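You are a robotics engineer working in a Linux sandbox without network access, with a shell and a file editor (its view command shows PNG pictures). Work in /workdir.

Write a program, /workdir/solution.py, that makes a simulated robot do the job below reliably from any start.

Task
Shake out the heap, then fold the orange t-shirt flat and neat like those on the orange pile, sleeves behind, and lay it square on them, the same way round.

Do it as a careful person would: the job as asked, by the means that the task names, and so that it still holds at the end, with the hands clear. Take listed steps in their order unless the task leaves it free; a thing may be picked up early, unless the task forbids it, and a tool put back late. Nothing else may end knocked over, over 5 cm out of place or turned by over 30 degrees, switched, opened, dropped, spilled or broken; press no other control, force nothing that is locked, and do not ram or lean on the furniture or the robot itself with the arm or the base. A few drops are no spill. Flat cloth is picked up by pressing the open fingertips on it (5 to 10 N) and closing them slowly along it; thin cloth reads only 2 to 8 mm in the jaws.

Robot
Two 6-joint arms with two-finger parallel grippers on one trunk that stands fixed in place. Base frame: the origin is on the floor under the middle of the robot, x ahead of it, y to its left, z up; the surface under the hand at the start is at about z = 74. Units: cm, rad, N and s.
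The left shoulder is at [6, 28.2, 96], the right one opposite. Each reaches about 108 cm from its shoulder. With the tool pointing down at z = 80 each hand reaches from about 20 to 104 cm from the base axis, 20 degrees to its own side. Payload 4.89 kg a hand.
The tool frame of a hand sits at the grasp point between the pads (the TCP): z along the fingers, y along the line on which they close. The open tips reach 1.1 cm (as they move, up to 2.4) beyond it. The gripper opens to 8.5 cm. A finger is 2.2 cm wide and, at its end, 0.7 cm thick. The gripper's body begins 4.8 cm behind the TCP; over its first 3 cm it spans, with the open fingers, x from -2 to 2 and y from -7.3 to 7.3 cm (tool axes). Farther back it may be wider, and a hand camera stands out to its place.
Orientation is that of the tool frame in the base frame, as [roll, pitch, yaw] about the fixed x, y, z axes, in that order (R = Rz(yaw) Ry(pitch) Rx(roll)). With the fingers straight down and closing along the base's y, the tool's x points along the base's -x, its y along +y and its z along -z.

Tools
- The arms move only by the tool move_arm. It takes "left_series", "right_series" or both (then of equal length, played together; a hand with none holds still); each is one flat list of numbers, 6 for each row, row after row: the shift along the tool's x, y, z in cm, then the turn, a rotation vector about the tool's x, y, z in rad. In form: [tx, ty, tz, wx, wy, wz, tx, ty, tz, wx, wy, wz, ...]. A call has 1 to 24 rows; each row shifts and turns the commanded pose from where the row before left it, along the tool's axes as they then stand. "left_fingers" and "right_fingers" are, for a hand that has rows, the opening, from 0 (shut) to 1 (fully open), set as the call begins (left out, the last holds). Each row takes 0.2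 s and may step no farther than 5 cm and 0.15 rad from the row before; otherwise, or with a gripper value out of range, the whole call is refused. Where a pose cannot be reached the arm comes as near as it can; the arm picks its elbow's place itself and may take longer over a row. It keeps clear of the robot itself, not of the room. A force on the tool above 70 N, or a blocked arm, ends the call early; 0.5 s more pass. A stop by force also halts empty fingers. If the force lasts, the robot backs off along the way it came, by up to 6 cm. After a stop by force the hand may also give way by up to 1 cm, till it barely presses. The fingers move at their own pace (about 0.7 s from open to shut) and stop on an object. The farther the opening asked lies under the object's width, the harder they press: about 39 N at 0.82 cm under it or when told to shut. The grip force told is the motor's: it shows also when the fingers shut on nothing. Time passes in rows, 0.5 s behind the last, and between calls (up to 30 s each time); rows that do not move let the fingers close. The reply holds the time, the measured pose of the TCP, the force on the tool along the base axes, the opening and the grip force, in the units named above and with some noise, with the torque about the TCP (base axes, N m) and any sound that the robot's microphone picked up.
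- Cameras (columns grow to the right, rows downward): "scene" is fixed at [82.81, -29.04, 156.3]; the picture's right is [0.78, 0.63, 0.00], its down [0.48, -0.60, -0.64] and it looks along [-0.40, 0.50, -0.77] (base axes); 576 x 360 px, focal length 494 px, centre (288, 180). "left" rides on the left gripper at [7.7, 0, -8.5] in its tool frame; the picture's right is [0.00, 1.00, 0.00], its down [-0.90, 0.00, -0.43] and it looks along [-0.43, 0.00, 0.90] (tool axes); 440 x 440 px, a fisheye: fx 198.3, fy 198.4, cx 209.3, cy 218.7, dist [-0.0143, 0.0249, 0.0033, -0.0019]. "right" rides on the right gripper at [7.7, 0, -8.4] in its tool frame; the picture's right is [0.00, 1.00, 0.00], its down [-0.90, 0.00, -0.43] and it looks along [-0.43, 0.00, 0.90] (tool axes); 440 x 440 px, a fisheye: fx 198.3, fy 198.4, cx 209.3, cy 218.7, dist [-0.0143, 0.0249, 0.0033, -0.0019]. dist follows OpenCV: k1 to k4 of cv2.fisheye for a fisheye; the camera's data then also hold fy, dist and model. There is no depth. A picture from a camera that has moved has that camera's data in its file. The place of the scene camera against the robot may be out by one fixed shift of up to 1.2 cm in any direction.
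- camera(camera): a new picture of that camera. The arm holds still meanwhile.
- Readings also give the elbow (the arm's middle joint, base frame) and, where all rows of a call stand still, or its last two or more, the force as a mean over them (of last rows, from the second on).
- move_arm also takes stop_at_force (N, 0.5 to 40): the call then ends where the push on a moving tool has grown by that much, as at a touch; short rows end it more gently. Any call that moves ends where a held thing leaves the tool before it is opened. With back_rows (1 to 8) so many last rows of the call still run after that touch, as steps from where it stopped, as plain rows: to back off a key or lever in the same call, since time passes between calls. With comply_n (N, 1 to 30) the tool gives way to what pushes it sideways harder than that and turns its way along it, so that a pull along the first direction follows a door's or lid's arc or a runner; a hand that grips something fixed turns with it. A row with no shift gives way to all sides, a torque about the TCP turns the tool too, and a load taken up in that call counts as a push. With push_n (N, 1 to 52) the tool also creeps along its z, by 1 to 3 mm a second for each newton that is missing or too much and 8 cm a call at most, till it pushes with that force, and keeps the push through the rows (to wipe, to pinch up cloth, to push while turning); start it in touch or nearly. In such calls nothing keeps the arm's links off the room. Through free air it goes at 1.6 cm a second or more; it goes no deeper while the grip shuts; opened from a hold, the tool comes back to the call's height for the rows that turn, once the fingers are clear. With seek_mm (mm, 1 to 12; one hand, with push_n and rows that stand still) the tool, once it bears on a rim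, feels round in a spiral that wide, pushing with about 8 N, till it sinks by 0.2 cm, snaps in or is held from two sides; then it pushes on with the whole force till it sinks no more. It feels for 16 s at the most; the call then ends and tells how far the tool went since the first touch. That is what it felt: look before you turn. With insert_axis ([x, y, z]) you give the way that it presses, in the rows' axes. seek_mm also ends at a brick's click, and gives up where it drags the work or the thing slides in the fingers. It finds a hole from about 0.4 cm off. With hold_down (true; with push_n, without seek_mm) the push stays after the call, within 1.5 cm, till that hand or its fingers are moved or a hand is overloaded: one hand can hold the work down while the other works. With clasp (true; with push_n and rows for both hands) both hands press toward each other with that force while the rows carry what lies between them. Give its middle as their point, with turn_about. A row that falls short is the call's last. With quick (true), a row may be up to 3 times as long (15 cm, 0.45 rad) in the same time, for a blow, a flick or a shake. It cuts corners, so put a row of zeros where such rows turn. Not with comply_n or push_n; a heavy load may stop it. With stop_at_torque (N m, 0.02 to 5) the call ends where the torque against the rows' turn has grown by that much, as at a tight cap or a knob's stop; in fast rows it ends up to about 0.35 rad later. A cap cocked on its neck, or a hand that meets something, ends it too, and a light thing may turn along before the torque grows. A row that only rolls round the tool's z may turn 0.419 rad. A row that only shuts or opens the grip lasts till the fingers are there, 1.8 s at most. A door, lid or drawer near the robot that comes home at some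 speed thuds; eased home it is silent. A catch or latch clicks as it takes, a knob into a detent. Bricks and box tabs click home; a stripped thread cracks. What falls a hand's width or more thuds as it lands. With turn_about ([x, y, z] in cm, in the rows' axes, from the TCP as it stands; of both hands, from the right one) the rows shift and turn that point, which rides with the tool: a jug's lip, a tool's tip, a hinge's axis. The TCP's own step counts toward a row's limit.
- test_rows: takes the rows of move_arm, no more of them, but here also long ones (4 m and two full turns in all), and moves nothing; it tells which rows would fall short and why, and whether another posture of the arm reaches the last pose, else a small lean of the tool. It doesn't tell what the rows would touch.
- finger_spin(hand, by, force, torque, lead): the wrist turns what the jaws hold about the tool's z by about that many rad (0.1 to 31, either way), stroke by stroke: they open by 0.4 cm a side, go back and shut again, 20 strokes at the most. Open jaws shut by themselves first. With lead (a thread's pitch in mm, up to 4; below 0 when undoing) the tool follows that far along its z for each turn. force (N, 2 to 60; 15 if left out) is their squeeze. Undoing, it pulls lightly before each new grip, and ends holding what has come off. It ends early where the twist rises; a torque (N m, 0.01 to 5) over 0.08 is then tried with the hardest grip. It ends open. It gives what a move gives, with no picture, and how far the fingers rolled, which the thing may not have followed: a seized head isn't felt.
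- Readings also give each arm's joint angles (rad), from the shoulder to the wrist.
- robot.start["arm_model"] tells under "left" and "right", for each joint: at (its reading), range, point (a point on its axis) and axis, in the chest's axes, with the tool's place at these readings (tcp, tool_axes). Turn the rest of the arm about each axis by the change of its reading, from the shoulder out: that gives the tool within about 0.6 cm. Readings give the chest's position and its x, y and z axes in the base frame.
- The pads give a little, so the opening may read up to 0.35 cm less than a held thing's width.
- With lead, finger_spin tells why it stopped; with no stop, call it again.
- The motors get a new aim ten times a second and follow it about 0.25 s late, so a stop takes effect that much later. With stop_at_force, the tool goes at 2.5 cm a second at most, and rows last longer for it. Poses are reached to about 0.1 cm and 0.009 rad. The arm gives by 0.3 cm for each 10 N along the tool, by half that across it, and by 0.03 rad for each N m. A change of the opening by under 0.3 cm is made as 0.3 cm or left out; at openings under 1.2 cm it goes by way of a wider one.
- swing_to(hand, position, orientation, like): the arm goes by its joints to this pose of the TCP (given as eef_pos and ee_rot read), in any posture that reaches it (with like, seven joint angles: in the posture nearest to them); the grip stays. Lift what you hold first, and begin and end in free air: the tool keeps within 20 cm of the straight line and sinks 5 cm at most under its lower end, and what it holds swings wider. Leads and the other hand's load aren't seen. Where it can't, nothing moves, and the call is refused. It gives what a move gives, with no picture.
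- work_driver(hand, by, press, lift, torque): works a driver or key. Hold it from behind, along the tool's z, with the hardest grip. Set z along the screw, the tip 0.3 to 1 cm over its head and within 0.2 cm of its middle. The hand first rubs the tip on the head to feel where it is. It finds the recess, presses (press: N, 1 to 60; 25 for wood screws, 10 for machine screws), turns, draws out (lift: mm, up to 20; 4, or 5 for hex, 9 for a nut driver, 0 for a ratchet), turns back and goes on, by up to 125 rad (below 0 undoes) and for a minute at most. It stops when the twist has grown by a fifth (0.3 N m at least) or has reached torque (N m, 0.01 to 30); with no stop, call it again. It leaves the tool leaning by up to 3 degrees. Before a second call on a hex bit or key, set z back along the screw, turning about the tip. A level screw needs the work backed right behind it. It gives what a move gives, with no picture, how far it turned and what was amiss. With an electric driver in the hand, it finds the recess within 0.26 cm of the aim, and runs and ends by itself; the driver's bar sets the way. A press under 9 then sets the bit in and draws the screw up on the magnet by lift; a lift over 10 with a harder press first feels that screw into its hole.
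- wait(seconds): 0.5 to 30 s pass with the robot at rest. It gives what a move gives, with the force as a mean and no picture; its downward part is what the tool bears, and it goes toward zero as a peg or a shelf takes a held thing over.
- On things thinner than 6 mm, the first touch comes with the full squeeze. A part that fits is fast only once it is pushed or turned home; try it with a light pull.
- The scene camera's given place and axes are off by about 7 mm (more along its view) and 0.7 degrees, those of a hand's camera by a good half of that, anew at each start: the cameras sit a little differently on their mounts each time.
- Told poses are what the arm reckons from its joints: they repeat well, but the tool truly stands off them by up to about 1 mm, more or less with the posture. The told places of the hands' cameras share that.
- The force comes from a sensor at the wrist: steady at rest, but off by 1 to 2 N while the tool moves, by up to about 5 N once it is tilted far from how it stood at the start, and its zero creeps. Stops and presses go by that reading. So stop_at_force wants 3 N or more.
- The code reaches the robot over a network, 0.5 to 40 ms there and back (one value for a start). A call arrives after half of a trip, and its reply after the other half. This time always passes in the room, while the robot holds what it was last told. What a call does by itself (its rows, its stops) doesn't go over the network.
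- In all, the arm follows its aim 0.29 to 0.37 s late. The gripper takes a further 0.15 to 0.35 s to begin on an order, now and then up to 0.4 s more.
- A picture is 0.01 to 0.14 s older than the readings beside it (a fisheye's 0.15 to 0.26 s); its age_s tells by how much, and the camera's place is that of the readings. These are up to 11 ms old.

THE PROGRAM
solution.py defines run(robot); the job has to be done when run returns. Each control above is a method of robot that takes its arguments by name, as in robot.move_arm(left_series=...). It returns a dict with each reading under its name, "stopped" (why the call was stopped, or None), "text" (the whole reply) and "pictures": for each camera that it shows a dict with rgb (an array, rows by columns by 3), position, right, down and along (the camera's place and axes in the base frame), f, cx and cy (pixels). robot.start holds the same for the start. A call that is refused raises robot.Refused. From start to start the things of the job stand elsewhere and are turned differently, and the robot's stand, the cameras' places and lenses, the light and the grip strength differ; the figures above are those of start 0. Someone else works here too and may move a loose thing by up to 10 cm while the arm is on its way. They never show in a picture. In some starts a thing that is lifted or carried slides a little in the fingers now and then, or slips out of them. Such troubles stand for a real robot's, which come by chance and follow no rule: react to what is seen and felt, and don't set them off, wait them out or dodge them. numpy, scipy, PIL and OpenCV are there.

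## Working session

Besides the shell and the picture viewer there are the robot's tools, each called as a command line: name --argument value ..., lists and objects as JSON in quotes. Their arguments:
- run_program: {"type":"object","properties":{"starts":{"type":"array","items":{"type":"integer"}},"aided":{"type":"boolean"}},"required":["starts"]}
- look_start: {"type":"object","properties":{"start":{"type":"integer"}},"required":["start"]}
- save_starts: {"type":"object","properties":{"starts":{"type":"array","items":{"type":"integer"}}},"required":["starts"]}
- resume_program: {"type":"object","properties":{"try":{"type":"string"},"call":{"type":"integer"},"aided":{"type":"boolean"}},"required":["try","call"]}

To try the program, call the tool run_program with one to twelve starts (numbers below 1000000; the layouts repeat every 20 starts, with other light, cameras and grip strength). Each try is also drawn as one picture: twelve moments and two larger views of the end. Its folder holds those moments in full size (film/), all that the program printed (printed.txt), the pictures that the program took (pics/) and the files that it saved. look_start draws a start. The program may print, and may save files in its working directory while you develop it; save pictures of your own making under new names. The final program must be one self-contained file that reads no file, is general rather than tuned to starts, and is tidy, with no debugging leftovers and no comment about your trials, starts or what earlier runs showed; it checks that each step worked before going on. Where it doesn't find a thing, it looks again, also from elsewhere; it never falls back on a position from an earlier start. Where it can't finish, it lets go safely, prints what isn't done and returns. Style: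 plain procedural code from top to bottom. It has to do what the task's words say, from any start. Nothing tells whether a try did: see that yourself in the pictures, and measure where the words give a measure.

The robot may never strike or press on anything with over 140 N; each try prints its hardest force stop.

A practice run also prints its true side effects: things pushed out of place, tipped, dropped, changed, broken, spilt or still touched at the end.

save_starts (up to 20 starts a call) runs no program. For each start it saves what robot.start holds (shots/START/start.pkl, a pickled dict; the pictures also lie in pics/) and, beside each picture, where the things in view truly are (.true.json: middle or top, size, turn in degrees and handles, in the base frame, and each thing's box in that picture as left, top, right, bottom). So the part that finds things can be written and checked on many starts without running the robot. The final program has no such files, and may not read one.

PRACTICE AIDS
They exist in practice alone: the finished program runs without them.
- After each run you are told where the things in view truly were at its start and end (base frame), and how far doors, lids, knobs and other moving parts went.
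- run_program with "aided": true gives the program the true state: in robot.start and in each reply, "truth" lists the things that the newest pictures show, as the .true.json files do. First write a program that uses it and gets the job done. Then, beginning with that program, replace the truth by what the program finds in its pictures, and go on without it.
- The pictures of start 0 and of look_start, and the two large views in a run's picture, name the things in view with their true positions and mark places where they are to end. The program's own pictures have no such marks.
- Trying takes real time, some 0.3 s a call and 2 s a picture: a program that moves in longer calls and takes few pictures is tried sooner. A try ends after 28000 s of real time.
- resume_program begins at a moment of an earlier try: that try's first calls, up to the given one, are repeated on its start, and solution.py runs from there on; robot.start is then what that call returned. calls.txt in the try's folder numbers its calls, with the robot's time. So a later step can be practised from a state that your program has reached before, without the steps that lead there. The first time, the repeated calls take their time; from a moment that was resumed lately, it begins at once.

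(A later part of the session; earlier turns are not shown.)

```bash
cd /workdir && sed -n 420,890p core.py
```

```text
def look_at_pile():
    """Two pictures of the pile from the left hand."""
    pics = []
    for side in (-7, 7):
        spot = min(state["pile"][0] - 7, 80), state["pile"][1] + side
        move({"left": [(at_height(spot, 31), tool_down(0, (18, 0)))], "right": [parked("right")]},
             {"left": FULL_GAP}, step=10)
        move({"left": [state["aim"]["left"]]})
        pics.append(picture("left"))
    return pics


def pile_in(view):
    found = patches(view["cloth"])
    require(found, "the pile is not in view")
    return min(found, key=lambda mask: distance(MAP_XY[mask].mean(0), state["pile"]))


# ---------------------------------------------------------------- hanging cloth from both hands

def pair_pose(middle, half, height, lean, line=(0.0, 1.0), tilt=0.0):
    """Both hands' poses for holding cloth stretched along a line, which runs from the right hand to the left."""
    line, poses = np.asarray(line), {}
    for hand in HANDS:
        xy = middle + SIDE[hand] * half * line
        pointing = reach_lean(hand, xy, height) + (tilt, 0) - SIDE[hand] * lean * line
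        poses[hand] = tips_at(xy, height, tool_down(heading(line) + state["grip_yaw"][hand], pointing))
    return poses


def move_pair(poses, **options):
    move({hand: [pose[hand] for pose in poses] for hand in HANDS}, **options)


def hang_up(left, right, hang, height, slack, deeper, least=EMPTY_GAP, lengthwise=False):
    """Lift the cloth by two places and turn it across the robot's front. Returns half the hands' distance.

    The fingers close across the line between the places, or lengthwise.
    """
    middle, line, half = (left + right) / 2, unit(left - right), distance(left, right) / 2
    state["grip_yaw"] = {hand: -90 if lengthwise else yaw + 180 * (direction(heading(line) + yaw)[0] < -0.6)
                         for hand, yaw in zip(HANDS, (180, 0))}
    lean = 20 if half < 13 else 8
    poses = pair_pose(middle, half, 0, 0 if lengthwise else lean, line)
    pinch({hand: (xy, poses[hand][1], deeper - SIDE[hand] * 0.5 * line) for hand, xy in zip(HANDS, (left, right))},
          4.2, least)
    rising = [pair_pose(middle, half, 4, lean, line)]
    half, turn = max(half - slack, 6.5), (heading(line) + 90) % 360 - 180
    for part in np.linspace(0, 1, 7)[1:]:
        rising.append(pair_pose(middle + (hang - middle) * part, half, 4 + (height - 4) * min(1, 1.25 * part),
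                                lean + (35 - lean) * part, direction(90 + min(1, 1.3 * (1 - part)) * turn)))
    move_pair(rising, step=6)
    check_hold(HANDS)
    return half


def pull_between_hands():
    return (reading("right", "wrist_force")[1] - reading("left", "wrist_force")[1]) / 2


def stretch(hang, half, height, step):
    """Move the hands apart until the cloth between them pulls. Returns half the distance at which it is just taut."""
    slack, pull = pull_between_hands(), 0.0
    while half < 27 and pull < 1.8:
        half += step
        move_pair([pair_pose(hang, half, height, 35)])
        check_hold(HANDS)
        pull = pull_between_hands() - slack
    return half - np.clip((pull - 2.0) / 4, 0.0, step)


def shake(hang, half, height):
    flicks = [pair_pose(hang + (x, 0), half - 0.4, height + z, 35) for x, z in ((3, 7), (3, 7), (-3, -4), (-3, -4))]
    move_pair(flicks * 2 + [pair_pose(hang, half, height, 35)], step=14.5)
    check_hold(HANDS)


def let_go(middle, half, gap):
    check_hold(HANDS)
    set_fingers(HANDS, gap)
    move_pair([pair_pose(middle, half + 1, 11, 10)], step=9)


# ---------------------------------------------------------------- moving cloth with one hand

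def draw_in(hand):
    """Lift the cloth that one hand holds clear of everything and draw it over the work place."""
    place, work = state["aim"][hand][0], state["work"]

    def pose(xy, height):
        return tips_at(xy, height, tool_down(0, reach_lean(hand, xy, height)))

    far = place[0] > 70
    clear = [pose(place[:2], 25), pose((70, work[1]), 44)] if far else [pose(place[:2], 50)]
    move({hand: clear + [pose(work - (18, 0), 54)], other(hand): [parked(other(hand))] * (len(clear) + 1)}, step=6)
    move({hand: [pose(work - (20, 0), 44), pose(work + (17, 0), 5)]})
    set_fingers([hand], 4.2)
    move({hand: [shifted(hand, (0, 0, 12))]})


def roomy_spot(mask):
    """One of the places near the cloth's edge that are easiest to reach and farthest from other things."""
    spots = MAP_XY[mask]
    merit = np.clip(state["room"][mask], 0, 8) - abs(depth_inside(mask)[mask] - 3) - 0.1 * distance(spots, state["work"])
    return spots[np.random.choice(np.argsort(-merit)[:300])]


def fetch(spot):
    """Pinch the cloth with one hand, at whatever height it lies, and draw it in."""
    hand = "left" if spot[1] > 0 else "right"
    axes = tool_down(0, reach_lean(hand, spot, 0))
    travel({hand: tips_at(spot, 15, axes, 4.2), other(hand): parked(other(hand))}, {hand: 4.2})
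    move({hand: [tips_at(spot, 0.3, axes, 4.2)]}, stop_at_force=4)
    set_fingers([hand], 0, push_n=6)
    check_hold([hand])
    draw_in(hand)


def free_hands():
    """Lay down whatever the hands still hold, and take them up and apart."""
    first, last = sorted(HANDS, key=holding)
    for hand in (first, last):
        if hand == last and holding(hand):
            with suppress(Setback):
                draw_in(hand)
        with suppress(Setback):
            set_fingers([hand], 4.2)
        for shift in ((0, 0, 6), (0, 6 * SIDE[hand], 5)):
            with suppress(Setback):
                move({hand: [shifted(hand, shift)]})


def search_shirt():
    """Take the shirt off the pile if it lies there, and look for it all over the table."""
    if "pile_height" in state and top_height(look_at_pile(), state["pile"]) > state["pile_height"] + 1.5:
        fetch(state["pile"] - (3, 0))
    for pics in surveys():
        with suppress(Setback):
            return shirt_in(pics)
    raise Setback("the shirt was not found")


# ---------------------------------------------------------------- shaking out

def arm_clearance(left, right):
    """How far each hand at these places stays on its own side of the other arm; 0 if one is out of reach."""
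    clearance = distance(left, right)
    for hand, own, others in (("left", left, right), ("right", right, left)):
        if distance(own, SHOULDER[hand]) > 89 or own[0] > 88:
            return 0.0
        beyond, beside = axes_of(unit(own - SHOULDER[hand])) @ (others - own)
        if beyond < 0:
            clearance = min(clearance, -SIDE[hand] * beside)
    return clearance


def hands_for(first, second):
    """The two places as those of the left and the right hand, or None if the hands cannot take both."""
    if distance(first, second) < 14 or sample(state["room"], [first, second]).min() < 4.5:
        return None
    left, right = max((first, second), (second, first), key=lambda pair: arm_clearance(*pair))
    return (left, right) if arm_clearance(left, right) > 7 else None


def find_hem(mask):
    """A straight end of the hem's width between square corners: those corners and the direction into the cloth."""
    depth = depth_inside(mask)
    shape = np.array([[0, v] for v in np.linspace(-14, 14, 11)]
                     + [[u, side * HALF_WIDTH] for u in np.linspace(1.5, 16, 6) for side in (-1, 1)])
    best, hem = 1.3, None
    for (p, _), (q, _) in combinations(corners(mask), 2):
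        for inward in (across(unit(p - q)), across(unit(q - p))):
            misfit = abs(sample(depth, (p + q) / 2 + shape @ axes_of(inward))).mean()
            if 26 < distance(p, q) < 35 and misfit < best:
                best, hem = misfit, (p, q, inward)
    return hem


def face_up(view, mask, middle, inward):
    """Whether the print shows where a shirt with this hem has it."""
    local = (print_places(view, mask) - middle) @ axes_of(inward).T
    return ((abs(local[:, 0] - 21.5) < 5.5) & (abs(local[:, 1]) < 7)).sum() * CELL ** 2 > 33


def fit_flat_shirt(mask, middle, inward):
    """The middle of the hem and the direction to the neck if the shirt lies at its full length, else None."""
    def hem_shape(p):
        shape = [[0, v] for v in np.linspace(-13, 13, 11)] + [[u, side * p[3]] for u in range(2, 20, 3) for side in (-1, 1)]
        return p[:2] + shape @ axes_of(direction(np.degrees(p[2])))

    fit, hem_misfit = fit_outline(mask, hem_shape, [[*middle, np.radians(heading(inward)), HALF_WIDTH]])
    axes = axes_of(direction(np.degrees(fit[2])))
    shift, neck_misfit = fit_neck(mask, fit[:2], axes, 0.0)
    if hem_misfit < 0.7 and neck_misfit < 0.45 and abs(shift[0]) < 2.3 and abs(shift[1]) < 3.5:
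        return fit[:2], unit((NECK[0] + shift) @ axes)
    return None


def choose_grips(mask, candidates, drawn):
    """The corners to lift crumpled cloth by: far apart or, once it has been drawn out, its tail and one next to it."""
    def merit(pair):
        (p, a), (q, b) = pair
        if drawn is None:
            return distance(p, q) - 15 * (a + b)
        trailing = max(-p @ drawn - 25 * a, -q @ drawn - 25 * b)
        return 3 * trailing - abs(distance(p, q) - 32) / 3 - 25 * (a + b) - 0.1 * (p + q) @ drawn

    for (p, _), (q, _) in sorted(combinations(candidates, 2), key=merit, reverse=True):
        grips = hands_for(grip_point(mask, p), grip_point(mask, q))
        if grips:
            return grips
    return None


def shake_and_lay(left, right, inward=None, turn_over=False):
    """Shake the cloth out by two places and draw it over the table. Returns the direction in which the hands drew.

    With inward, the direction in which the body lies from its hem, the same face comes up again
    unless turn_over is set.
    """
    work = state["work"]
    if inward is None:
        ahead = np.array([1.0, 0.0])
        half = stretch(work - 6 * ahead, hang_up(left, right, work - 6 * ahead, 50, 1.0, np.zeros(2)), 50, 1.7)
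    else:
        ahead = np.array([np.sign(inward @ across(left - right)) * (-1 if turn_over else 1), 0.0])
        half = stretch(work - 6 * ahead, hang_up(left, right, work - 6 * ahead, 50, 0.2, inward, ONE_LAYER_GAP, LENGTHWISE), 50, 0.9)
    shake(work - 6 * ahead, half, 50)
    move_pair([pair_pose(work + x * ahead, half, height, lean)
               for x, height, lean in ((-24, 47, 30), (-19, 39, 28), *RELEASE)])
    let_go(work + 21.5 * ahead, half, 4.5)
    return ahead


def spread_out(view, mask):
    """Shake and lay the shirt until it lies flat and face up, pointing toward the robot or away from it."""
    drawn, hem_lifts = None, 0
    while state["reply"]["time"] < TIME_LIMIT:
        hem, candidates, grips = find_hem(mask), corners(mask), None
        if hem:
            p, q, inward = hem
            face = face_up(view, mask, (p + q) / 2, inward)
            flat = face and hem_lifts and abs(inward[0]) > 0.9 and fit_flat_shirt(mask, (p + q) / 2, inward)
            if flat:
                return mask, *flat
            if hem_lifts < 2:
                grips = hands_for(*(grip_point(mask, a) + HEM_INSET[0] * inward + HEM_INSET[1] * unit(b - a) for a, b in ((p, q), (q, p))))
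            else:
                candidates, drawn = [corner for corner in candidates if (corner[0] - p) @ inward > 15], None
        if grips:
            drawn, hem_lifts = shake_and_lay(*grips, inward, not face), hem_lifts + 1
        else:
            grips, hem_lifts = choose_grips(mask, candidates, drawn), 0
            drawn = shake_and_lay(*grips) if grips else fetch(roomy_spot(mask))
        view, mask = look_at_shirt(state["work"], 42)
    raise Setback("the shirt would not lie flat in time")


# ---------------------------------------------------------------- folding

def fold_place():
    return np.array([54.0, state["work"][1]])


def fold_first_side(mask, hem, along):
    """Hang the shirt from one fold line, so that this side falls behind, and draw it face down over the table."""
    work, axes = fold_place(), axes_of(along)
    local = (outline(mask) - hem) @ axes.T
    top = local[abs(local[:, 1] - SHOULDER_FOLD) < 0.5, 0].max()
    left, right = hem + np.array([[1.6, HEM_FOLD], [top - 1.6, SHOULDER_FOLD]]) @ axes
    half = stretch(work + (6, 0), hang_up(left, right, work + (6, 0), 40, 0.2, np.zeros(2)), 40, 0.7)
    shake(work + (6, 0), half, 40)
    move_pair([pair_pose(work + (x, 0), half, height, lean, tilt=tilt)
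               for x, height, lean, tilt in ((20, 37, 28, 0), (16, 30, 25, 0), (-9, 5, 15, 8), (-13, 1.2, 10, 12))], step=3.5)
    let_go(work - (14.5, 0), half, 3.5)


def measure_folded_side():
    """Check the first fold. Returns the shirt's mask, the fold's end at the hem, its axes and its distance from the neck."""
    _, mask = look_at_shirt(fold_place(), 38)
    edge = outline(mask)
    shape = np.array([[u, 0] for u in range(3, 37, 3)] + [[0, w] for w in range(3, 22, 3)])
    fit, fold_misfit = fit_outline(mask, lambda p: p[:2] + shape @ axes_of(direction(np.degrees(p[2]) - 90)),
                                   [[np.percentile(edge[:, 0], 10), np.percentile(edge[:, 1], 92), 0.01]])
    corner, axes = fit[:2], axes_of(direction(np.degrees(fit[2]) - 90))
    shift, neck_misfit = fit_neck(mask, corner, axes, 9.3)
    require(fold_misfit < 0.35 and neck_misfit < 0.55 and -1 < shift[0] < 2.8 and 7.8 < shift[1] < 10.8,
            "the first side is not folded straight")
    return mask, corner, axes, shift[1]


def turn_over(grips, ends, over, rest, leans=None):
    """Pinch the cloth at each hand's grip and carry it in an arc to its end, in the direction over."""
    def axes(hand, part):
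        yaw = (heading(over) + 45 * SIDE[hand]) % 180 - 90 - 45 * SIDE[hand]
        return tool_down(yaw, -30 * part * over + (leans[hand] if leans else 0))

    pinch({hand: (grips[hand], axes(hand, 0), 0.7 * over) for hand in HANDS}, 3.6)
    ways = {}
    for hand in HANDS:
        span = ends[hand] - grips[hand]
        ways[hand] = [tips_at(grips[hand] + span * (1 - np.cos(np.pi * part)) / 2,
                              0.4 + (rest[hand] - 0.4) * part + 0.3 * np.linalg.norm(span) * np.sin(np.pi * part),
                              axes(hand, part)) for part in np.linspace(0, 1, 13)[1:]]
    move(ways, step=3.5)
    check_hold(HANDS)
    set_fingers(HANDS, 3.0)
    move({hand: [shifted(hand, (*(1.5 * over), 3)), tips_at(ends[hand] + 2 * over, 13, axes(hand, 0.3))] for hand in HANDS})


def fold_second_side(mask, corner, axes, neck):
    """Turn the other side over onto the back, by its hem corner and its sleeve."""
    local = (outline(mask) - corner) @ axes.T
    hem_edge = np.percentile(local[local[:, 0] < 6, 1], 90)
    tip = local[np.argmax(local @ (0.5, 1))]
    require(21.5 < hem_edge < 26.5 and tip[1] > 27, "the second side does not lie spread out")
    sleeve = (grip_point(mask, corner + tip @ axes, 3.2) - corner) @ axes.T
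    places = {"left": np.array([1.8, hem_edge - 1.0]), "right": sleeve}
    widths = {"left": np.clip(2 * (hem_edge - HALF_WIDTH), 16.0, 17.0), "right": np.clip(2 * neck, 17.8, 19.0)}
    roundness = {"left": 3.0, "right": 2.0}
    turn_over({hand: corner + place @ axes for hand, place in places.items()},
              {hand: corner + (u, 2 * widths[hand] + roundness[hand] - w) @ axes for hand, (u, w) in places.items()},
              -axes[1], {"left": 2.0, "right": SLEEVE_REST})


def measure_strip():
    """Check that both sides lie on the back. Returns the strip's mask, its middle and the direction to its collar."""
    _, mask = look_at_shirt(fold_place() - (5, 0), 36, 1.2)
    middle, sides, size = bounding_box(mask)
    require(42 < size.max() < 46 and 17 < size.min() < 20.5, "the sides are not folded to the pile's width")
    along = sides[np.argmax(size)]
    return mask, middle, -np.sign(along[1]) * along


def fold_in_half(mask, middle, along):
    """Turn the hem over onto the collar."""
    axes = axes_of(along)
    local = (outline(mask) - middle) @ axes.T
    top, hem = local[:, 0].max(), np.median(local[(local[:, 0] < 0) & (abs(local[:, 1]) < 6), 0])
    low, high = np.percentile(local[local[:, 0] < hem + 5, 1], [8, 92])
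    chest = np.percentile(local[abs(local[:, 0] - top + 9) < 4, 1], [10, 90]).mean()
    start, half = hem + 2.6, (high - low) / 2 - 2.4
    end = 2 * (top - PACKET_LENGTH) - start - 2.5
    far = {hand: SIDE[hand] * (1 if middle[1] > 7 else -1) for hand in HANDS}
    turn_over({hand: middle + (start, (low + high) / 2 + far[hand] * half) @ axes for hand in HANDS},
              {hand: middle + (end, chest + far[hand] * half) @ axes for hand in HANDS}, along,
              {"left": 3.5, "right": 3.5}, {hand: (10 - 15 * far[hand]) * axes[1] for hand in HANDS})


def measure_packet(along):
    """Check the folded shirt. Returns the middle of its fold edge and the direction from there to its collar."""
    _, mask = look_at_shirt(fold_place() - (5, 10), 32, 2.5)
    edge = outline(mask)

    def packet_shape(p):
        shape = [[0, v] for v in np.linspace(-7, 7, 8)] + [[u, side * p[3]] for u in range(2, 19, 2) for side in (-1, 1)]
        return p[:2] + shape @ axes_of(direction(np.degrees(p[2])))

    guess = np.percentile(edge @ along, 5) * along + np.percentile(edge @ across(along), [10, 90]).mean() * across(along)
    fit, misfit = fit_outline(mask, packet_shape, [[*guess, np.radians(heading(along)), 9.2]])
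    along = direction(np.degrees(fit[2]))
    length, extent = abs((edge - fit[:2]) @ axes_of(along).T).max(0)
    require(misfit < 0.45 and 19.5 < length < 24 and 16.8 < 2 * fit[3] < 20.5 and extent < fit[3] + 1.2,
            "the folded shirt is not square")
    return fit[:2], along


# ---------------------------------------------------------------- the pile

def print_tip(view, mask, axes):
    """The place of the print's upper end on a folded shirt with these axes."""
    local = print_places(view, mask) @ axes.T
    require(len(local) * CELL ** 2 > 8, "the print does not show")
    return np.array([np.percentile(local[:, 0], 99.5), np.median(local[:, 1])]) @ axes


def measure_pile():
    """The pile's middle, its axes (toward its collar, and sideways), its size along these and its print's tip."""
    pics = look_at_pile()
    height = top_height(pics, state["pile"])
    view = merged_view(pics, height)
    mask = pile_in(view)
    middle, sides, size = bounding_box(mask)
    marks = print_places(view, mask)
    require(len(marks) * CELL ** 2 > 8 and squareness(mask) > 0.86, "the pile was not made out")
    offset = sides @ (middle - marks.mean(0))
    long = int(np.argmax(abs(offset)))
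    axes = axes_of(sides[long] * np.sign(offset[long]))
    state["pile"], state["by_pile"], state["pile_height"] = middle, morph(mask, cv2.MORPH_DILATE, 2.0), height
    return middle, axes, size[[long, 1 - long]], print_tip(view, mask, axes)


def take_packet(edge, along):
    """Slide the left hand's lower finger under the middle of the fold edge, grip, and lift till the packet hangs."""
    gap, yaw = 6.5, heading(along) + 90
    axes = tool_down(yaw, 48 * along)
    upward = axes[:, 1] * np.sign(axes[2, 1])

    def finger_at(reach, height):
        return at_height(edge + reach * along, height) - tip_reach(gap) * axes[:, 2] + (gap / 2 + 0.7) * upward, axes

    move({"left": [finger_at(-3, 12)]}, {"left": gap}, step=9)
    move({"left": [finger_at(-3, 1.5), finger_at(-2.5, 0.2), finger_at(-1.5, 0.0)]})
    move({"left": [finger_at(2.5, 0.05)]}, step=1.0)
    play({"left": [shifted("left", (0, 0, 0.06 * k)) for k in range(1, 6)]}, {"left": 0})
    check_hold(["left"])
    move({"left": [tips_at(edge + reach * along, height, tool_down(yaw, pitch * along))
                   for reach, height, pitch in ((8.6, 12, 30), (13.6, 20, 10), (13.6, 28, 0))]}, step=3)
    check_hold(["left"])


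def lay_on_pile(middle, axes, size):
    """Lower the hanging packet at the pile's far end and draw it back onto the pile, collar up."""
    def over(reach, height, pitch, gap=0.0):
        """The pose with the fingertips at this reach from the pile's near edge and this height over it."""
        return tips_at(middle + (reach - size[0] / 2) * axes[0], state["pile_height"] + 0.8 + height,
                       tool_down(heading(axes[0]) - 90, pitch * axes[0]), gap)

    move({"left": [over(2, 24, 18), over(21, 21, 25)]}, step=3)
    check_hold(["left"])
    move({"left": [over(20.3, 16, 38), over(13.3, 10, (38 + LAST_PITCH) / 2), over(6.8, 4.4, LAST_PITCH), over(3.4, 0.8, LAST_PITCH, 4.2),
                   over(4.1, 0.5, LAST_PITCH + 2, 4.2)]}, step=2.5)
    check_hold(["left"])
    set_fingers(["left"], 4.2)
    move({"left": [over(-3.5, 0.8, LAST_PITCH + 2, 4.2), over(-6, 12, 35)]}, step=3.5)


def check_on_pile(middle, axes, size, tip):
    """Check that the shirt lies on the pile, with its print over the pile's and nothing standing out."""
    pics = look_at_pile()
    height = top_height(pics, middle)
    require(1.5 < height - state["pile_height"] < 6.5, "the shirt does not lie flat on the pile")
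    view = merged_view(pics, height)
    off = axes @ (print_tip(view, pile_in(view), axes) - tip)
    require(abs(off[0]) < 2.3 and abs(off[1]) < 1.8, "the shirt does not lie square on the pile")
    local = (outline(pile_in(merged_view(pics, state["pile_height"] + 1))) - middle) @ axes.T
    require(np.all(local.min(0) > -size / 2 - (2.2, 2.5)) and np.all(local.max(0) < size / 2 + (4.0, 2.5)),
            "the shirt stands out over the pile")


# ---------------------------------------------------------------- the job

def run(robot):
    state.update(robot=robot, reply=robot.start)
    state["aim"] = {hand: measured_pose(hand) for hand in HANDS}
    for _ in range(MOST_SETBACKS):
        undone = "shaken out, folded or laid on the pile"
        try:
            flat = spread_out(*(search_shirt() if "work" in state else look_at_table()))
            undone = "folded or laid on the pile"
            fold_first_side(*flat)
            fold_second_side(*measure_folded_side())
            mask, middle, along = measure_strip()
            fold_in_half(mask, middle, along)
            packet = measure_packet(along)
            undone = "laid square on the pile"
            middle, axes, size, tip = measure_pile()
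            take_packet(*packet)
            lay_on_pile(middle, axes, size)
            check_on_pile(middle, axes, size, tip)
            print("The shirt lies folded on the pile.")
            return
        except Setback as setback:
            print(f"Setback: {setback}.")
            free_hands()
        if state["reply"]["time"] > TIME_LIMIT - 200:
            break
    print(f"Not done: the shirt is not {undone}.")
```

```bash
cd /workdir && cat dev.py m7.py build.py summ.py t7.py t9.py
```

```text
# ======== dev hooks
import builtins as _b, traceback as _tb


def _f(x):
    if isinstance(x, np.ndarray):
        return "mask%.0f" % (x.sum() * CELL ** 2) if x.dtype == bool else "[" + " ".join("%.2f" % v for v in x.ravel()[:6]) + "]"
    if isinstance(x, (float, np.floating)):
        return "%.2f" % x
    if isinstance(x, dict):
        return "{}"
    if isinstance(x, (tuple, list)):
        return "(" + ", ".join(map(_f, x)) + ")"
    return str(x)


def print(*a):
    with open("log.txt", "a") as f:
        f.write(" ".join(map(_f, a)) + "\n")


def trace(tag):
    r = state["reply"]
    print(" ", tag, "t=%.1f" % r["time"], "call", state.get("calls", 0), *["%s %s F%s gap %.2f" % (h[0], r[h + "_eef_pos"], r[h + "_wrist_force"], r[h + "_finger_gap"]) for h in HANDS])
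    for t in r.get("truth") or []:
        if t["name"] == "orange t-shirt" and tag not in ("pinch",):
            print("      ", str(t["own_corners"]), "neck", str(t["neck"]), "open", t["lies_open"], "top", t["top_z"])


def _wrap(name, traced=False, shown=True):
    inner = globals()[name]

    def outer(*a, **k):
        out = inner(*a, **k)
        if shown:
            print(name, "->", out)
        if traced:
            trace(name)
        if FORCE.pop(name, None):
            raise Setback("forced after " + name)
        return out
    globals()[name] = outer


for _n in ("fit_outline", "find_hem", "face_up", "choose_grips", "top_height", "find_work_place", "measure_pile", "print_tip", "stretch", "bounding_box"):
    if _n != "bounding_box":
        _wrap(_n)
for _n in ("pinch", "hang_up", "shake", "draw_in", "fetch", "take_packet", "lay_on_pile", "check_on_pile", "measure_folded_side", "measure_strip", "measure_packet"):
    _wrap(_n, True, False)
_wrap("shirt_in", True)
_require, _play, _picture, _run = require, play, picture, run
FORCE = {}


def require(condition, trouble):
    import sys
    fr = sys._getframe(1)
    if fr.f_code.co_name.startswith(("measure_", "check_on", "fold_second")):
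        print("  check", fr.f_code.co_name, bool(condition), *[k + "=" + _f(v) for k, v in fr.f_locals.items() if k in ("size", "length", "extent", "hem_edge", "tip", "off", "height")],
              *([fr.f_locals["local"].min(0), fr.f_locals["local"].max(0)] if fr.f_code.co_name == "check_on_pile" and "local" in fr.f_locals else []))
    _require(condition, trouble)


def play(tracks, gaps=None, **options):
    try:
        state["calls"] = state.get("calls", 0) + (len(next(iter(tracks.values()))) + 23) // 24
        _play(tracks, gaps, **options)
    finally:
        notes = [l[:230] for l in state["reply"].get("text", "").split("\n") if "out of reach" in l or "stopped" in l or "sound" in l or "heard" in l]
        if notes:
            import sys
            print("NOTE", [sys._getframe(i).f_code.co_name for i in (2, 3)], notes)
            trace("note")


def picture(camera):
    state["calls"] = state.get("calls", 0) + 1
    return _picture(camera)


def run(robot):
    key = KEYS.get(round(float(robot.start["pictures"]["scene"]["position"][0]), 2), 0) if "scene" in robot.start.get("pictures", {}) else 0
    for options in VARIANTS:
        globals().update(options[key % len(options)])
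        print("variant", str(options[key % len(options)]))
    try:
        _run(robot)
    except Exception:
        print("CRASH", _tb.format_exc()[-900:])
AIR, LOW = ((14, 6.5, 15), (20, 4, 12)), ((16, 5, 15), (20, 1.2, 10))
VARIANTS = [
    [dict(LENGTHWISE=False, HEM_INSET=(0.8, 0), RELEASE=AIR), dict(LENGTHWISE=True, HEM_INSET=(0.2, 1.2), RELEASE=LOW), dict(LENGTHWISE=True, HEM_INSET=(0.2, 1.2), RELEASE=AIR)],
    [dict(LAST_PITCH=48), dict(LAST_PITCH=60)],
    [dict(SLEEVE_REST=3.0), dict(SLEEVE_REST=3.0), dict(SLEEVE_REST=4.5), dict(SLEEVE_REST=4.5)],
]
TIME_LIMIT = 400.0
"""build.py main.py start... : solution.py with KEYS = {scene x: index in the list}"""
import sys, pickle
keys={round(float(pickle.load(open(f'shots/{s}/start.pkl','rb'))['pictures']['scene']['position'][0]),2):i for i,s in enumerate(sys.argv[2:])}
assert len(keys)==len(sys.argv[2:])
open('solution.py','w').write(open('core.py').read()+open('dev.py').read()+f'\nKEYS = {keys}\n'+open(sys.argv[1]).read())
"""one line per run: what happened"""
import sys,re
for d in sys.argv[1:]:
    out=[]
    for l in open(d+'/log.txt'):
        l=l.strip()
        if l.startswith('variant'): out.append(re.sub(r"[{}' ]|variant|LENGTHWISE|HEM_INSET|LAST_|SLEEVE_","",l)[:28])
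        elif l.startswith('choose_grips'): out.append('c' if 'None' not in l else 'c!')
        elif l.startswith('face_up'): out.append('H+' if 'True' in l else 'H-')
        elif l.startswith('fit_outline'):
            v=re.findall(r'-?\d+\.\d+',l)
            out.append('n(%s,%s|%s)'%tuple(v) if len(v)==3 else '%s'%v[-1])
        elif l.startswith('check '):
            w=l.split(); t={'measure_folded_side':'S1','fold_second_side':'s','measure_strip':'S2','measure_packet':'PK','measure_pile':'pile','check_on_pile':'ON'}[w[1]]
            x=' '.join(w[3:]); 
            if t=='ON': x=re.sub(r'size=\[.*?\] tip=\[.*?\] ','',x); 
            if t=='ON' and w[2]=='True' and x.count('[')<3 or t=='pile' and w[2]=='True': continue
            out.append(t+('' if w[2]=='True' else '!!')+' '+re.sub(r'[a-z_]+=','',x))
        elif l.startswith('Setback'): out.append('<<'+re.sub(r'a move ended early|stopped in |; the commanded.*','',l[9:])[:50]+'>>\n    ')
        elif l.startswith('NOTE') and 'held thing' not in l: out.append(l[:200])
        elif l.startswith('NOTE'): out.append(l.split(']')[0][5:]+']')
        elif l.startswith(('draw_in','fetch')): out.append(l.split()[0])
        elif l.startswith(('The shirt','Not done','CRASH')): out.append(l[:600])
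    print(d.split('/')[-1],' '.join(out))
import solution as S, numpy as np, glob, os, sys
from mock import Mock
d='runs/022_start0/pics/'
pics=[d+'%03d_left.png'%n for n in (3,6,30,47,66,80,94,99,103,129,132,129,132,3,6,30,47)]+[d+'%03d_right.png'%n for n in (4,31,48,67,81,95,4,31,48)]
if os.path.exists('log.txt'): os.remove('log.txt')
S.VARIANTS[0]=[S.VARIANTS[0][int(sys.argv[1])]]; S.TIME_LIMIT=430; S.MOST_SETBACKS=2
r=Mock(pics,16); S.run(r)
os.system('grep -v "^  [a-z_]* t=" log.txt | cut -c1-170; rm log.txt')
import core as S, glob, numpy as np, pickle, sys
from devlib import loadpic
from multiprocessing import Pool
def job(d):
    L=sorted(glob.glob(d+'/pics/*_left.png')); out=[]
    for f in L[2:]:
        n=int(f.split('/')[-1][:3]); r=d+'/pics/%03d_right.png'%(n+1); p=loadpic(f)
        if not glob.glob(r) or p['along'][2]>-0.85 or p['position'][2]<122: continue
        v=S.merged_view([p,loadpic(r)],0.8); m=[m for m in S.patches(v['cloth']) if S.MAP_XY[m].mean(0)[1]<30]
        if m: out.append((d[5:],n,{'pale':v['pale']},m[0]))
    return out
if __name__=='__main__':
    R=sum(Pool(6).map(job,sorted(sum([glob.glob(a) for a in sys.argv[1:]],[]))),[])
    pickle.dump(R,open('looks.pkl','wb')); print(len(R))
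```

```bash
cd /workdir && ls runs | tail -15 && python3 summ.py runs/024_start* && cat res.py res0.py side.py
```

```text
022_start7
022_start9
023_start5
024_start0
024_start1
024_start10
024_start12
024_start13
024_start16
024_start2
024_start3
024_start4
024_start5
024_start7
024_start9
024_start0 :False,:(0.8,0),RELEASE:((14 PITCH:48 REST:3.0 c H+ H+ 0.10 n(0.67,-0.15|0.16) 0.15 n(1.29,8.50|0.19) S1  s 23.83 [30.37 31.46] S2 [43.75 18.50] 0.22 PK 21.05 9.60 ON 8.20 [1.25 -0.25] [-11.37 -10.62] [11.88 9.38] The shirt lies folded on the pile.
024_start1 :True,:(0.2,1.2),RELEASE:((1 PITCH:60 REST:3.0 c H+ H+ 0.19 n(1.18,0.14|0.18) 0.10 n(1.19,8.76|0.20) S1  s 23.66 [30.95 32.11] S2 [43.77 18.40] 0.11 PK 21.51 8.93 ON 7.60 [0.09 0.05] [-11.91 -10.64] [11.08 9.32] The shirt lies folded on the pile.
024_start10 :True,:(0.2,1.2),RELEASE:((1 PITCH:48 REST:3.0 c (move_pair, stretch) (stopped in row 1 (right hand): the held thing left the tool; the commanded pose is now the measured one)] << (row 1 (right hand): the held thing left the tool>>
     draw_in c H- c H- H+ c c H+ H+ 0.37 n(0.46,-0.55|0.25) 0.16 n(1.38,9.01|0.31) S1  s 23.87 [33.06 31.68] S2 [44.70 19.41] 0.15 PK 20.86 9.50 ON 8.20 [0.29 1.30] [-11.36 -9.45] [12.02 10.64] The shirt lies folded on the pile.
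024_start12 :False,:(0.8,0),RELEASE:((14 PITCH:60 REST:3.0 c H+ H+ 0.12 n(-0.35,-0.19|0.13) 0.14 n(0.78,8.66|0.18) S1  s 23.30 [31.02 30.21] S2 [43.74 19.89] 0.18 PK 21.32 9.67 ON!! 7.80 [3.08 1.82] <<the shirt does not lie square on the pile.>>
     NOTE (fetch, outer) (stopped in row 3 (left hand): the force on the tool changed by as much as was asked; the commanded pose now lies on the row's line, as far along as the tool got) draw_in fetch c H- <<the right hand holds no cloth.>>
     draw_in Not done: the shirt is not shaken out, folded or laid on the pile.
024_start13 :True,:(0.2,1.2),RELEASE:((1 PITCH:48 REST:4.5 c (move_pair, stretch) (stopped in row 1 (right hand): the held thing left the tool; the commanded pose is now the measured one)] << (row 1 (right hand): the held thing left the tool>>
     c c H- H+ 0.27 n(-7.13,3.81|0.71) H+ 0.12 n(-5.11,-0.32|0.40) c H- H+ 0.18 n(-4.50,-1.34|0.20) H+ 0.13 n(-4.16,-1.72|0.17) c H- H+ 0.15 n(-3.88,0.52|0.43) H+ 0.14 n(-2.56,-0.36|0.18) c (move_pair, stretch) (stopped in row 1 (right hand): the held thing left the tool; the commanded pose is now the measured one)] << (row 1 (right hand): the held thing left the tool>>
     draw_in Not done: the shirt is not shaken out, folded or laid on the pile.
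024_start16 :True,:(0.2,1.2),RELEASE:((1 PITCH:60 REST:4.5 c H+ H+ 0.34 n(0.67,-1.82|0.21) 0.16 n(1.25,9.79|0.21) S1  s 23.77 [31.13 30.32] S2 [44.25 20.25] 0.24 PK 21.01 9.89 ON!! 7.40 [10.26 1.37] <<the shirt does not lie square on the pile.>>
     NOTE (fetch, outer) (stopped in row 3 (left hand): the force on the tool changed by as much as was asked; the commanded pose now lies on the row's line, as far along as the tool got) draw_in fetch c c H- H- H- c c c H+ <<the shirt would not lie flat in time.>>
     Not done: the shirt is not shaken out, folded or laid on the pile.
024_start2 :True,:(0.2,1.2),RELEASE:((1 PITCH:48 REST:4.5 c H+ H+ 0.29 n(0.64,-0.57|0.18) 0.12 n(1.20,9.55|0.24) S1  s 24.45 [30.32 29.89] S2 [43.84 19.82] 0.19 PK 21.57 9.58 ON!! 6.80 [2.96 0.22] <<the shirt does not lie square on the pile.>>
     NOTE (fetch, outer) (stopped in row 3 (left hand): the force on the tool changed by as much as was asked; the commanded pose now lies on the row's line, as far along as the tool got) draw_in fetch c H- c H+ <<the right hand holds no cloth.>>
     draw_in Not done: the shirt is not shaken out, folded or laid on the pile.
024_start3 :False,:(0.8,0),RELEASE:((14 PITCH:60 REST:4.5 c H- H+ 0.17 n(-2.95,-2.26|0.36) H+ 0.16 n(-3.19,-0.35|0.18) c H- H+ 0.22 n(-1.89,-0.76|0.30) 0.12 n(-1.51,8.67|0.40) S1!!  <<the first side is not folded straight.>>
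     c c H+ H+ 0.15 n(-1.42,-1.53|0.37) 0.17 n(0.35,9.64|0.35) S1  s 21.69 [31.52 30.55] S2 [43.25 20.25] 0.19 PK 21.45 10.10 ON!! 8.80 [0.89 2.04] <<the shirt does not lie square on the pile.>>
     Not done: the shirt is not laid square on the pile.
024_start4 :True,:(0.2,1.2),RELEASE:((1 PITCH:48 REST:3.0 c H- H+ 0.13 n(-2.62,-1.27|0.23) H+ 0.16 n(-3.04,-1.10|0.22) c H- H+ NOTE (pinch, outer) (right hand out of reach, approached as far as the arm can: row 1 (row 1: the arm would meet the other arm; short by 2.6 cm and 0.0 rad)) << (out of reach).>>
     NOTE (free_hands, run) (right hand out of reach, approached as far as the arm can: row 1 (row 1: the arm would meet the other arm; short by 1.1 cm and 0.0 rad)) draw_in c H+ (move_pair, stretch) (stopped in row 1 (left hand): the held thing left the tool; the commanded pose is now the measured one)] << (row 1 (left hand): the held thing left the tool>>
     draw_in Not done: the shirt is not shaken out, folded or laid on the pile.
024_start5 :True,:(0.2,1.2),RELEASE:((1 PITCH:60 REST:3.0 c H- c H- H- H- c H+ H+ 0.26 n(0.25,-0.99|0.20) 0.06 n(0.66,8.48|0.18) S1  s 23.33 [31.17 30.89] S2 [43.33 18.54] 0.12 PK 21.56 8.89 ON 6.80 [0.75 0.60] [-11.70 -10.42] [11.74 9.39] The shirt lies folded on the pile.
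024_start7 :False,:(0.8,0),RELEASE:((14 PITCH:48 REST:4.5 c (move_pair, stretch) (stopped in row 1 (right hand): the held thing left the tool; the commanded pose is now the measured one)] << (row 1 (right hand): the held thing left the tool>>
     draw_in c c H+ H+ 0.19 n(-1.11,-1.10|0.33) 0.78 n(-0.42,9.66|0.34) S1!!  <<the first side is not folded straight.>>
     H- H- H- c c c c c H- c <<the shirt would not lie flat in time.>>
     Not done: the shirt is not shaken out, folded or laid on the pile.
024_start9 :True,:(0.2,1.2),RELEASE:((1 PITCH:60 REST:4.5 c H+ (move_pair, stretch) (stopped in row 1 (right hand): the held thing left the tool; the commanded pose is now the measured one)] << (row 1 (right hand): the held thing left the tool>>
     c H- H+ 0.17 n(-3.30,0.86|0.21) c H+ H+ 0.19 n(-0.70,-1.96|0.23) 0.08 n(-0.03,8.67|0.20) S1  s!! 22.36 [32.13 26.83] <<the second side does not lie spread out.>>
     Not done: the shirt is not folded or laid on the pile.
"""Per landing: top views after side 1, side 2, half fold, and on the pile. usage: res.py runs/021_*"""
import sys, glob, re, cv2, numpy as np
from devlib import *
rows=[]; H=250
for d in sys.argv[1:]:
    L=[loadpic(f) for f in sorted(glob.glob(d+'/pics/*_left.png'))[1:]]
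    kind=[('P' if abs(p['position'][2]-110.7)<1.2 and p['along'][0]>0.55 else 'K' if abs(p['position'][2]-114.3)<1 else '.') for p in L]
    for m in re.finditer('KPPPP',''.join(kind)):
        i=m.start(); ims=[]
        for p,z,b in zip(L[i-2:i+1],(75,75.5,76.5),((35,77,25),(34,62,25),(34,64,15))):
            yc=p['position'][1]-13; im=ortho(p,z,b[0],b[1],yc-b[2],yc+b[2],0.12)
            ims.append(cv2.resize(im,(im.shape[1]*H//im.shape[0],H),interpolation=cv2.INTER_AREA))
        x,y=L[i+3]['position'][0]+17,L[i+3]['position'][1]+7
        for p in L[i+3:i+5]: ims.append(cv2.resize(ortho(p,81,x-17,x+15,y-16,y+16,0.1),(H,H),interpolation=cv2.INTER_AREA))
        im=np.hstack(ims); cv2.putText(im,d.split('/')[-1],(4,14),0,0.5,(0,255,255),1); rows.append(im)
W=min(r.shape[1] for r in rows)
save('viz/r.png',np.vstack([r[:,:W] for r in rows]))
"""top view of every look over the work place (left camera), small"""
import sys, glob, cv2, numpy as np
from devlib import *
rows=[]; N=10
for d in sys.argv[1:]:
    ims=[]
    for f in sorted(glob.glob(d+'/pics/*_left.png'))[2:]:
        p=loadpic(f)
        if p['along'][2]>-0.85: continue
        yc=p['position'][1]-13
        im=cv2.resize(ortho(p,74.8,26,91,yc-32,yc+33,0.18),(190,190),interpolation=cv2.INTER_AREA)
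        im=(255*(im/255.)**0.8).astype(np.uint8)
        cv2.putText(im,(d.split('_')[-1]+' ' if not ims else '')+f.split('/')[-1][:3],(4,12),0,0.45,(0,255,255),1); ims.append(im)
    while len(ims)%N: ims.append(np.zeros_like(ims[0]))
    rows+=[np.hstack(ims[i:i+N]) for i in range(0,len(ims),N)]
save('viz/q.png',np.vstack(rows))
"""side.py runs... : the last n right-camera pictures, cropped round the pile"""
import sys, glob, re, cv2, numpy as np
from devlib import *
rows=[]; n=int(sys.argv[1])
for d in sys.argv[2:]:
    log=open(d+'/log.txt').read(); x,y=map(float,re.search(r'PILE \[\s*([\d.]+)\s+([\d.]+)',log).groups())
    ims=[]
    for f in sorted(glob.glob(d+'/pics/*_right.png'))[-n:]:
        p=loadpic(f); a=np.linspace(-20,20,360); h=np.linspace(30,-3,297)
        P=np.stack(np.broadcast_arrays(x+a[None,:],y-4,74+h[:,None]),-1)
        uv=project(p,P).astype(np.float32); im=cv2.remap(p['rgb'],uv[...,0],uv[...,1],cv2.INTER_CUBIC)
        ims.append((255*(im/255.)**0.7).astype(np.uint8))
    im=np.hstack(ims); cv2.putText(im,d.split('/')[-1],(4,14),0,0.5,(0,255,255),1); rows.append(im)
save('viz/z.png',np.vstack(rows))
```

```bash
cd /workdir && python3 res.py runs/024_start* ; ls viz | head -50; nproc; free -g
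```

```text
o.png
o1.png
q.png
r.png
r1.png
s.png
starts0.png
starts1.png
starts2.png
starts3.png
starts4.png
t.png
z.png
z1.png
2
               total        used        free      shared  buff/cache   available
Mem:               3           0           3           0           0           3
Swap:              0           0           0
```

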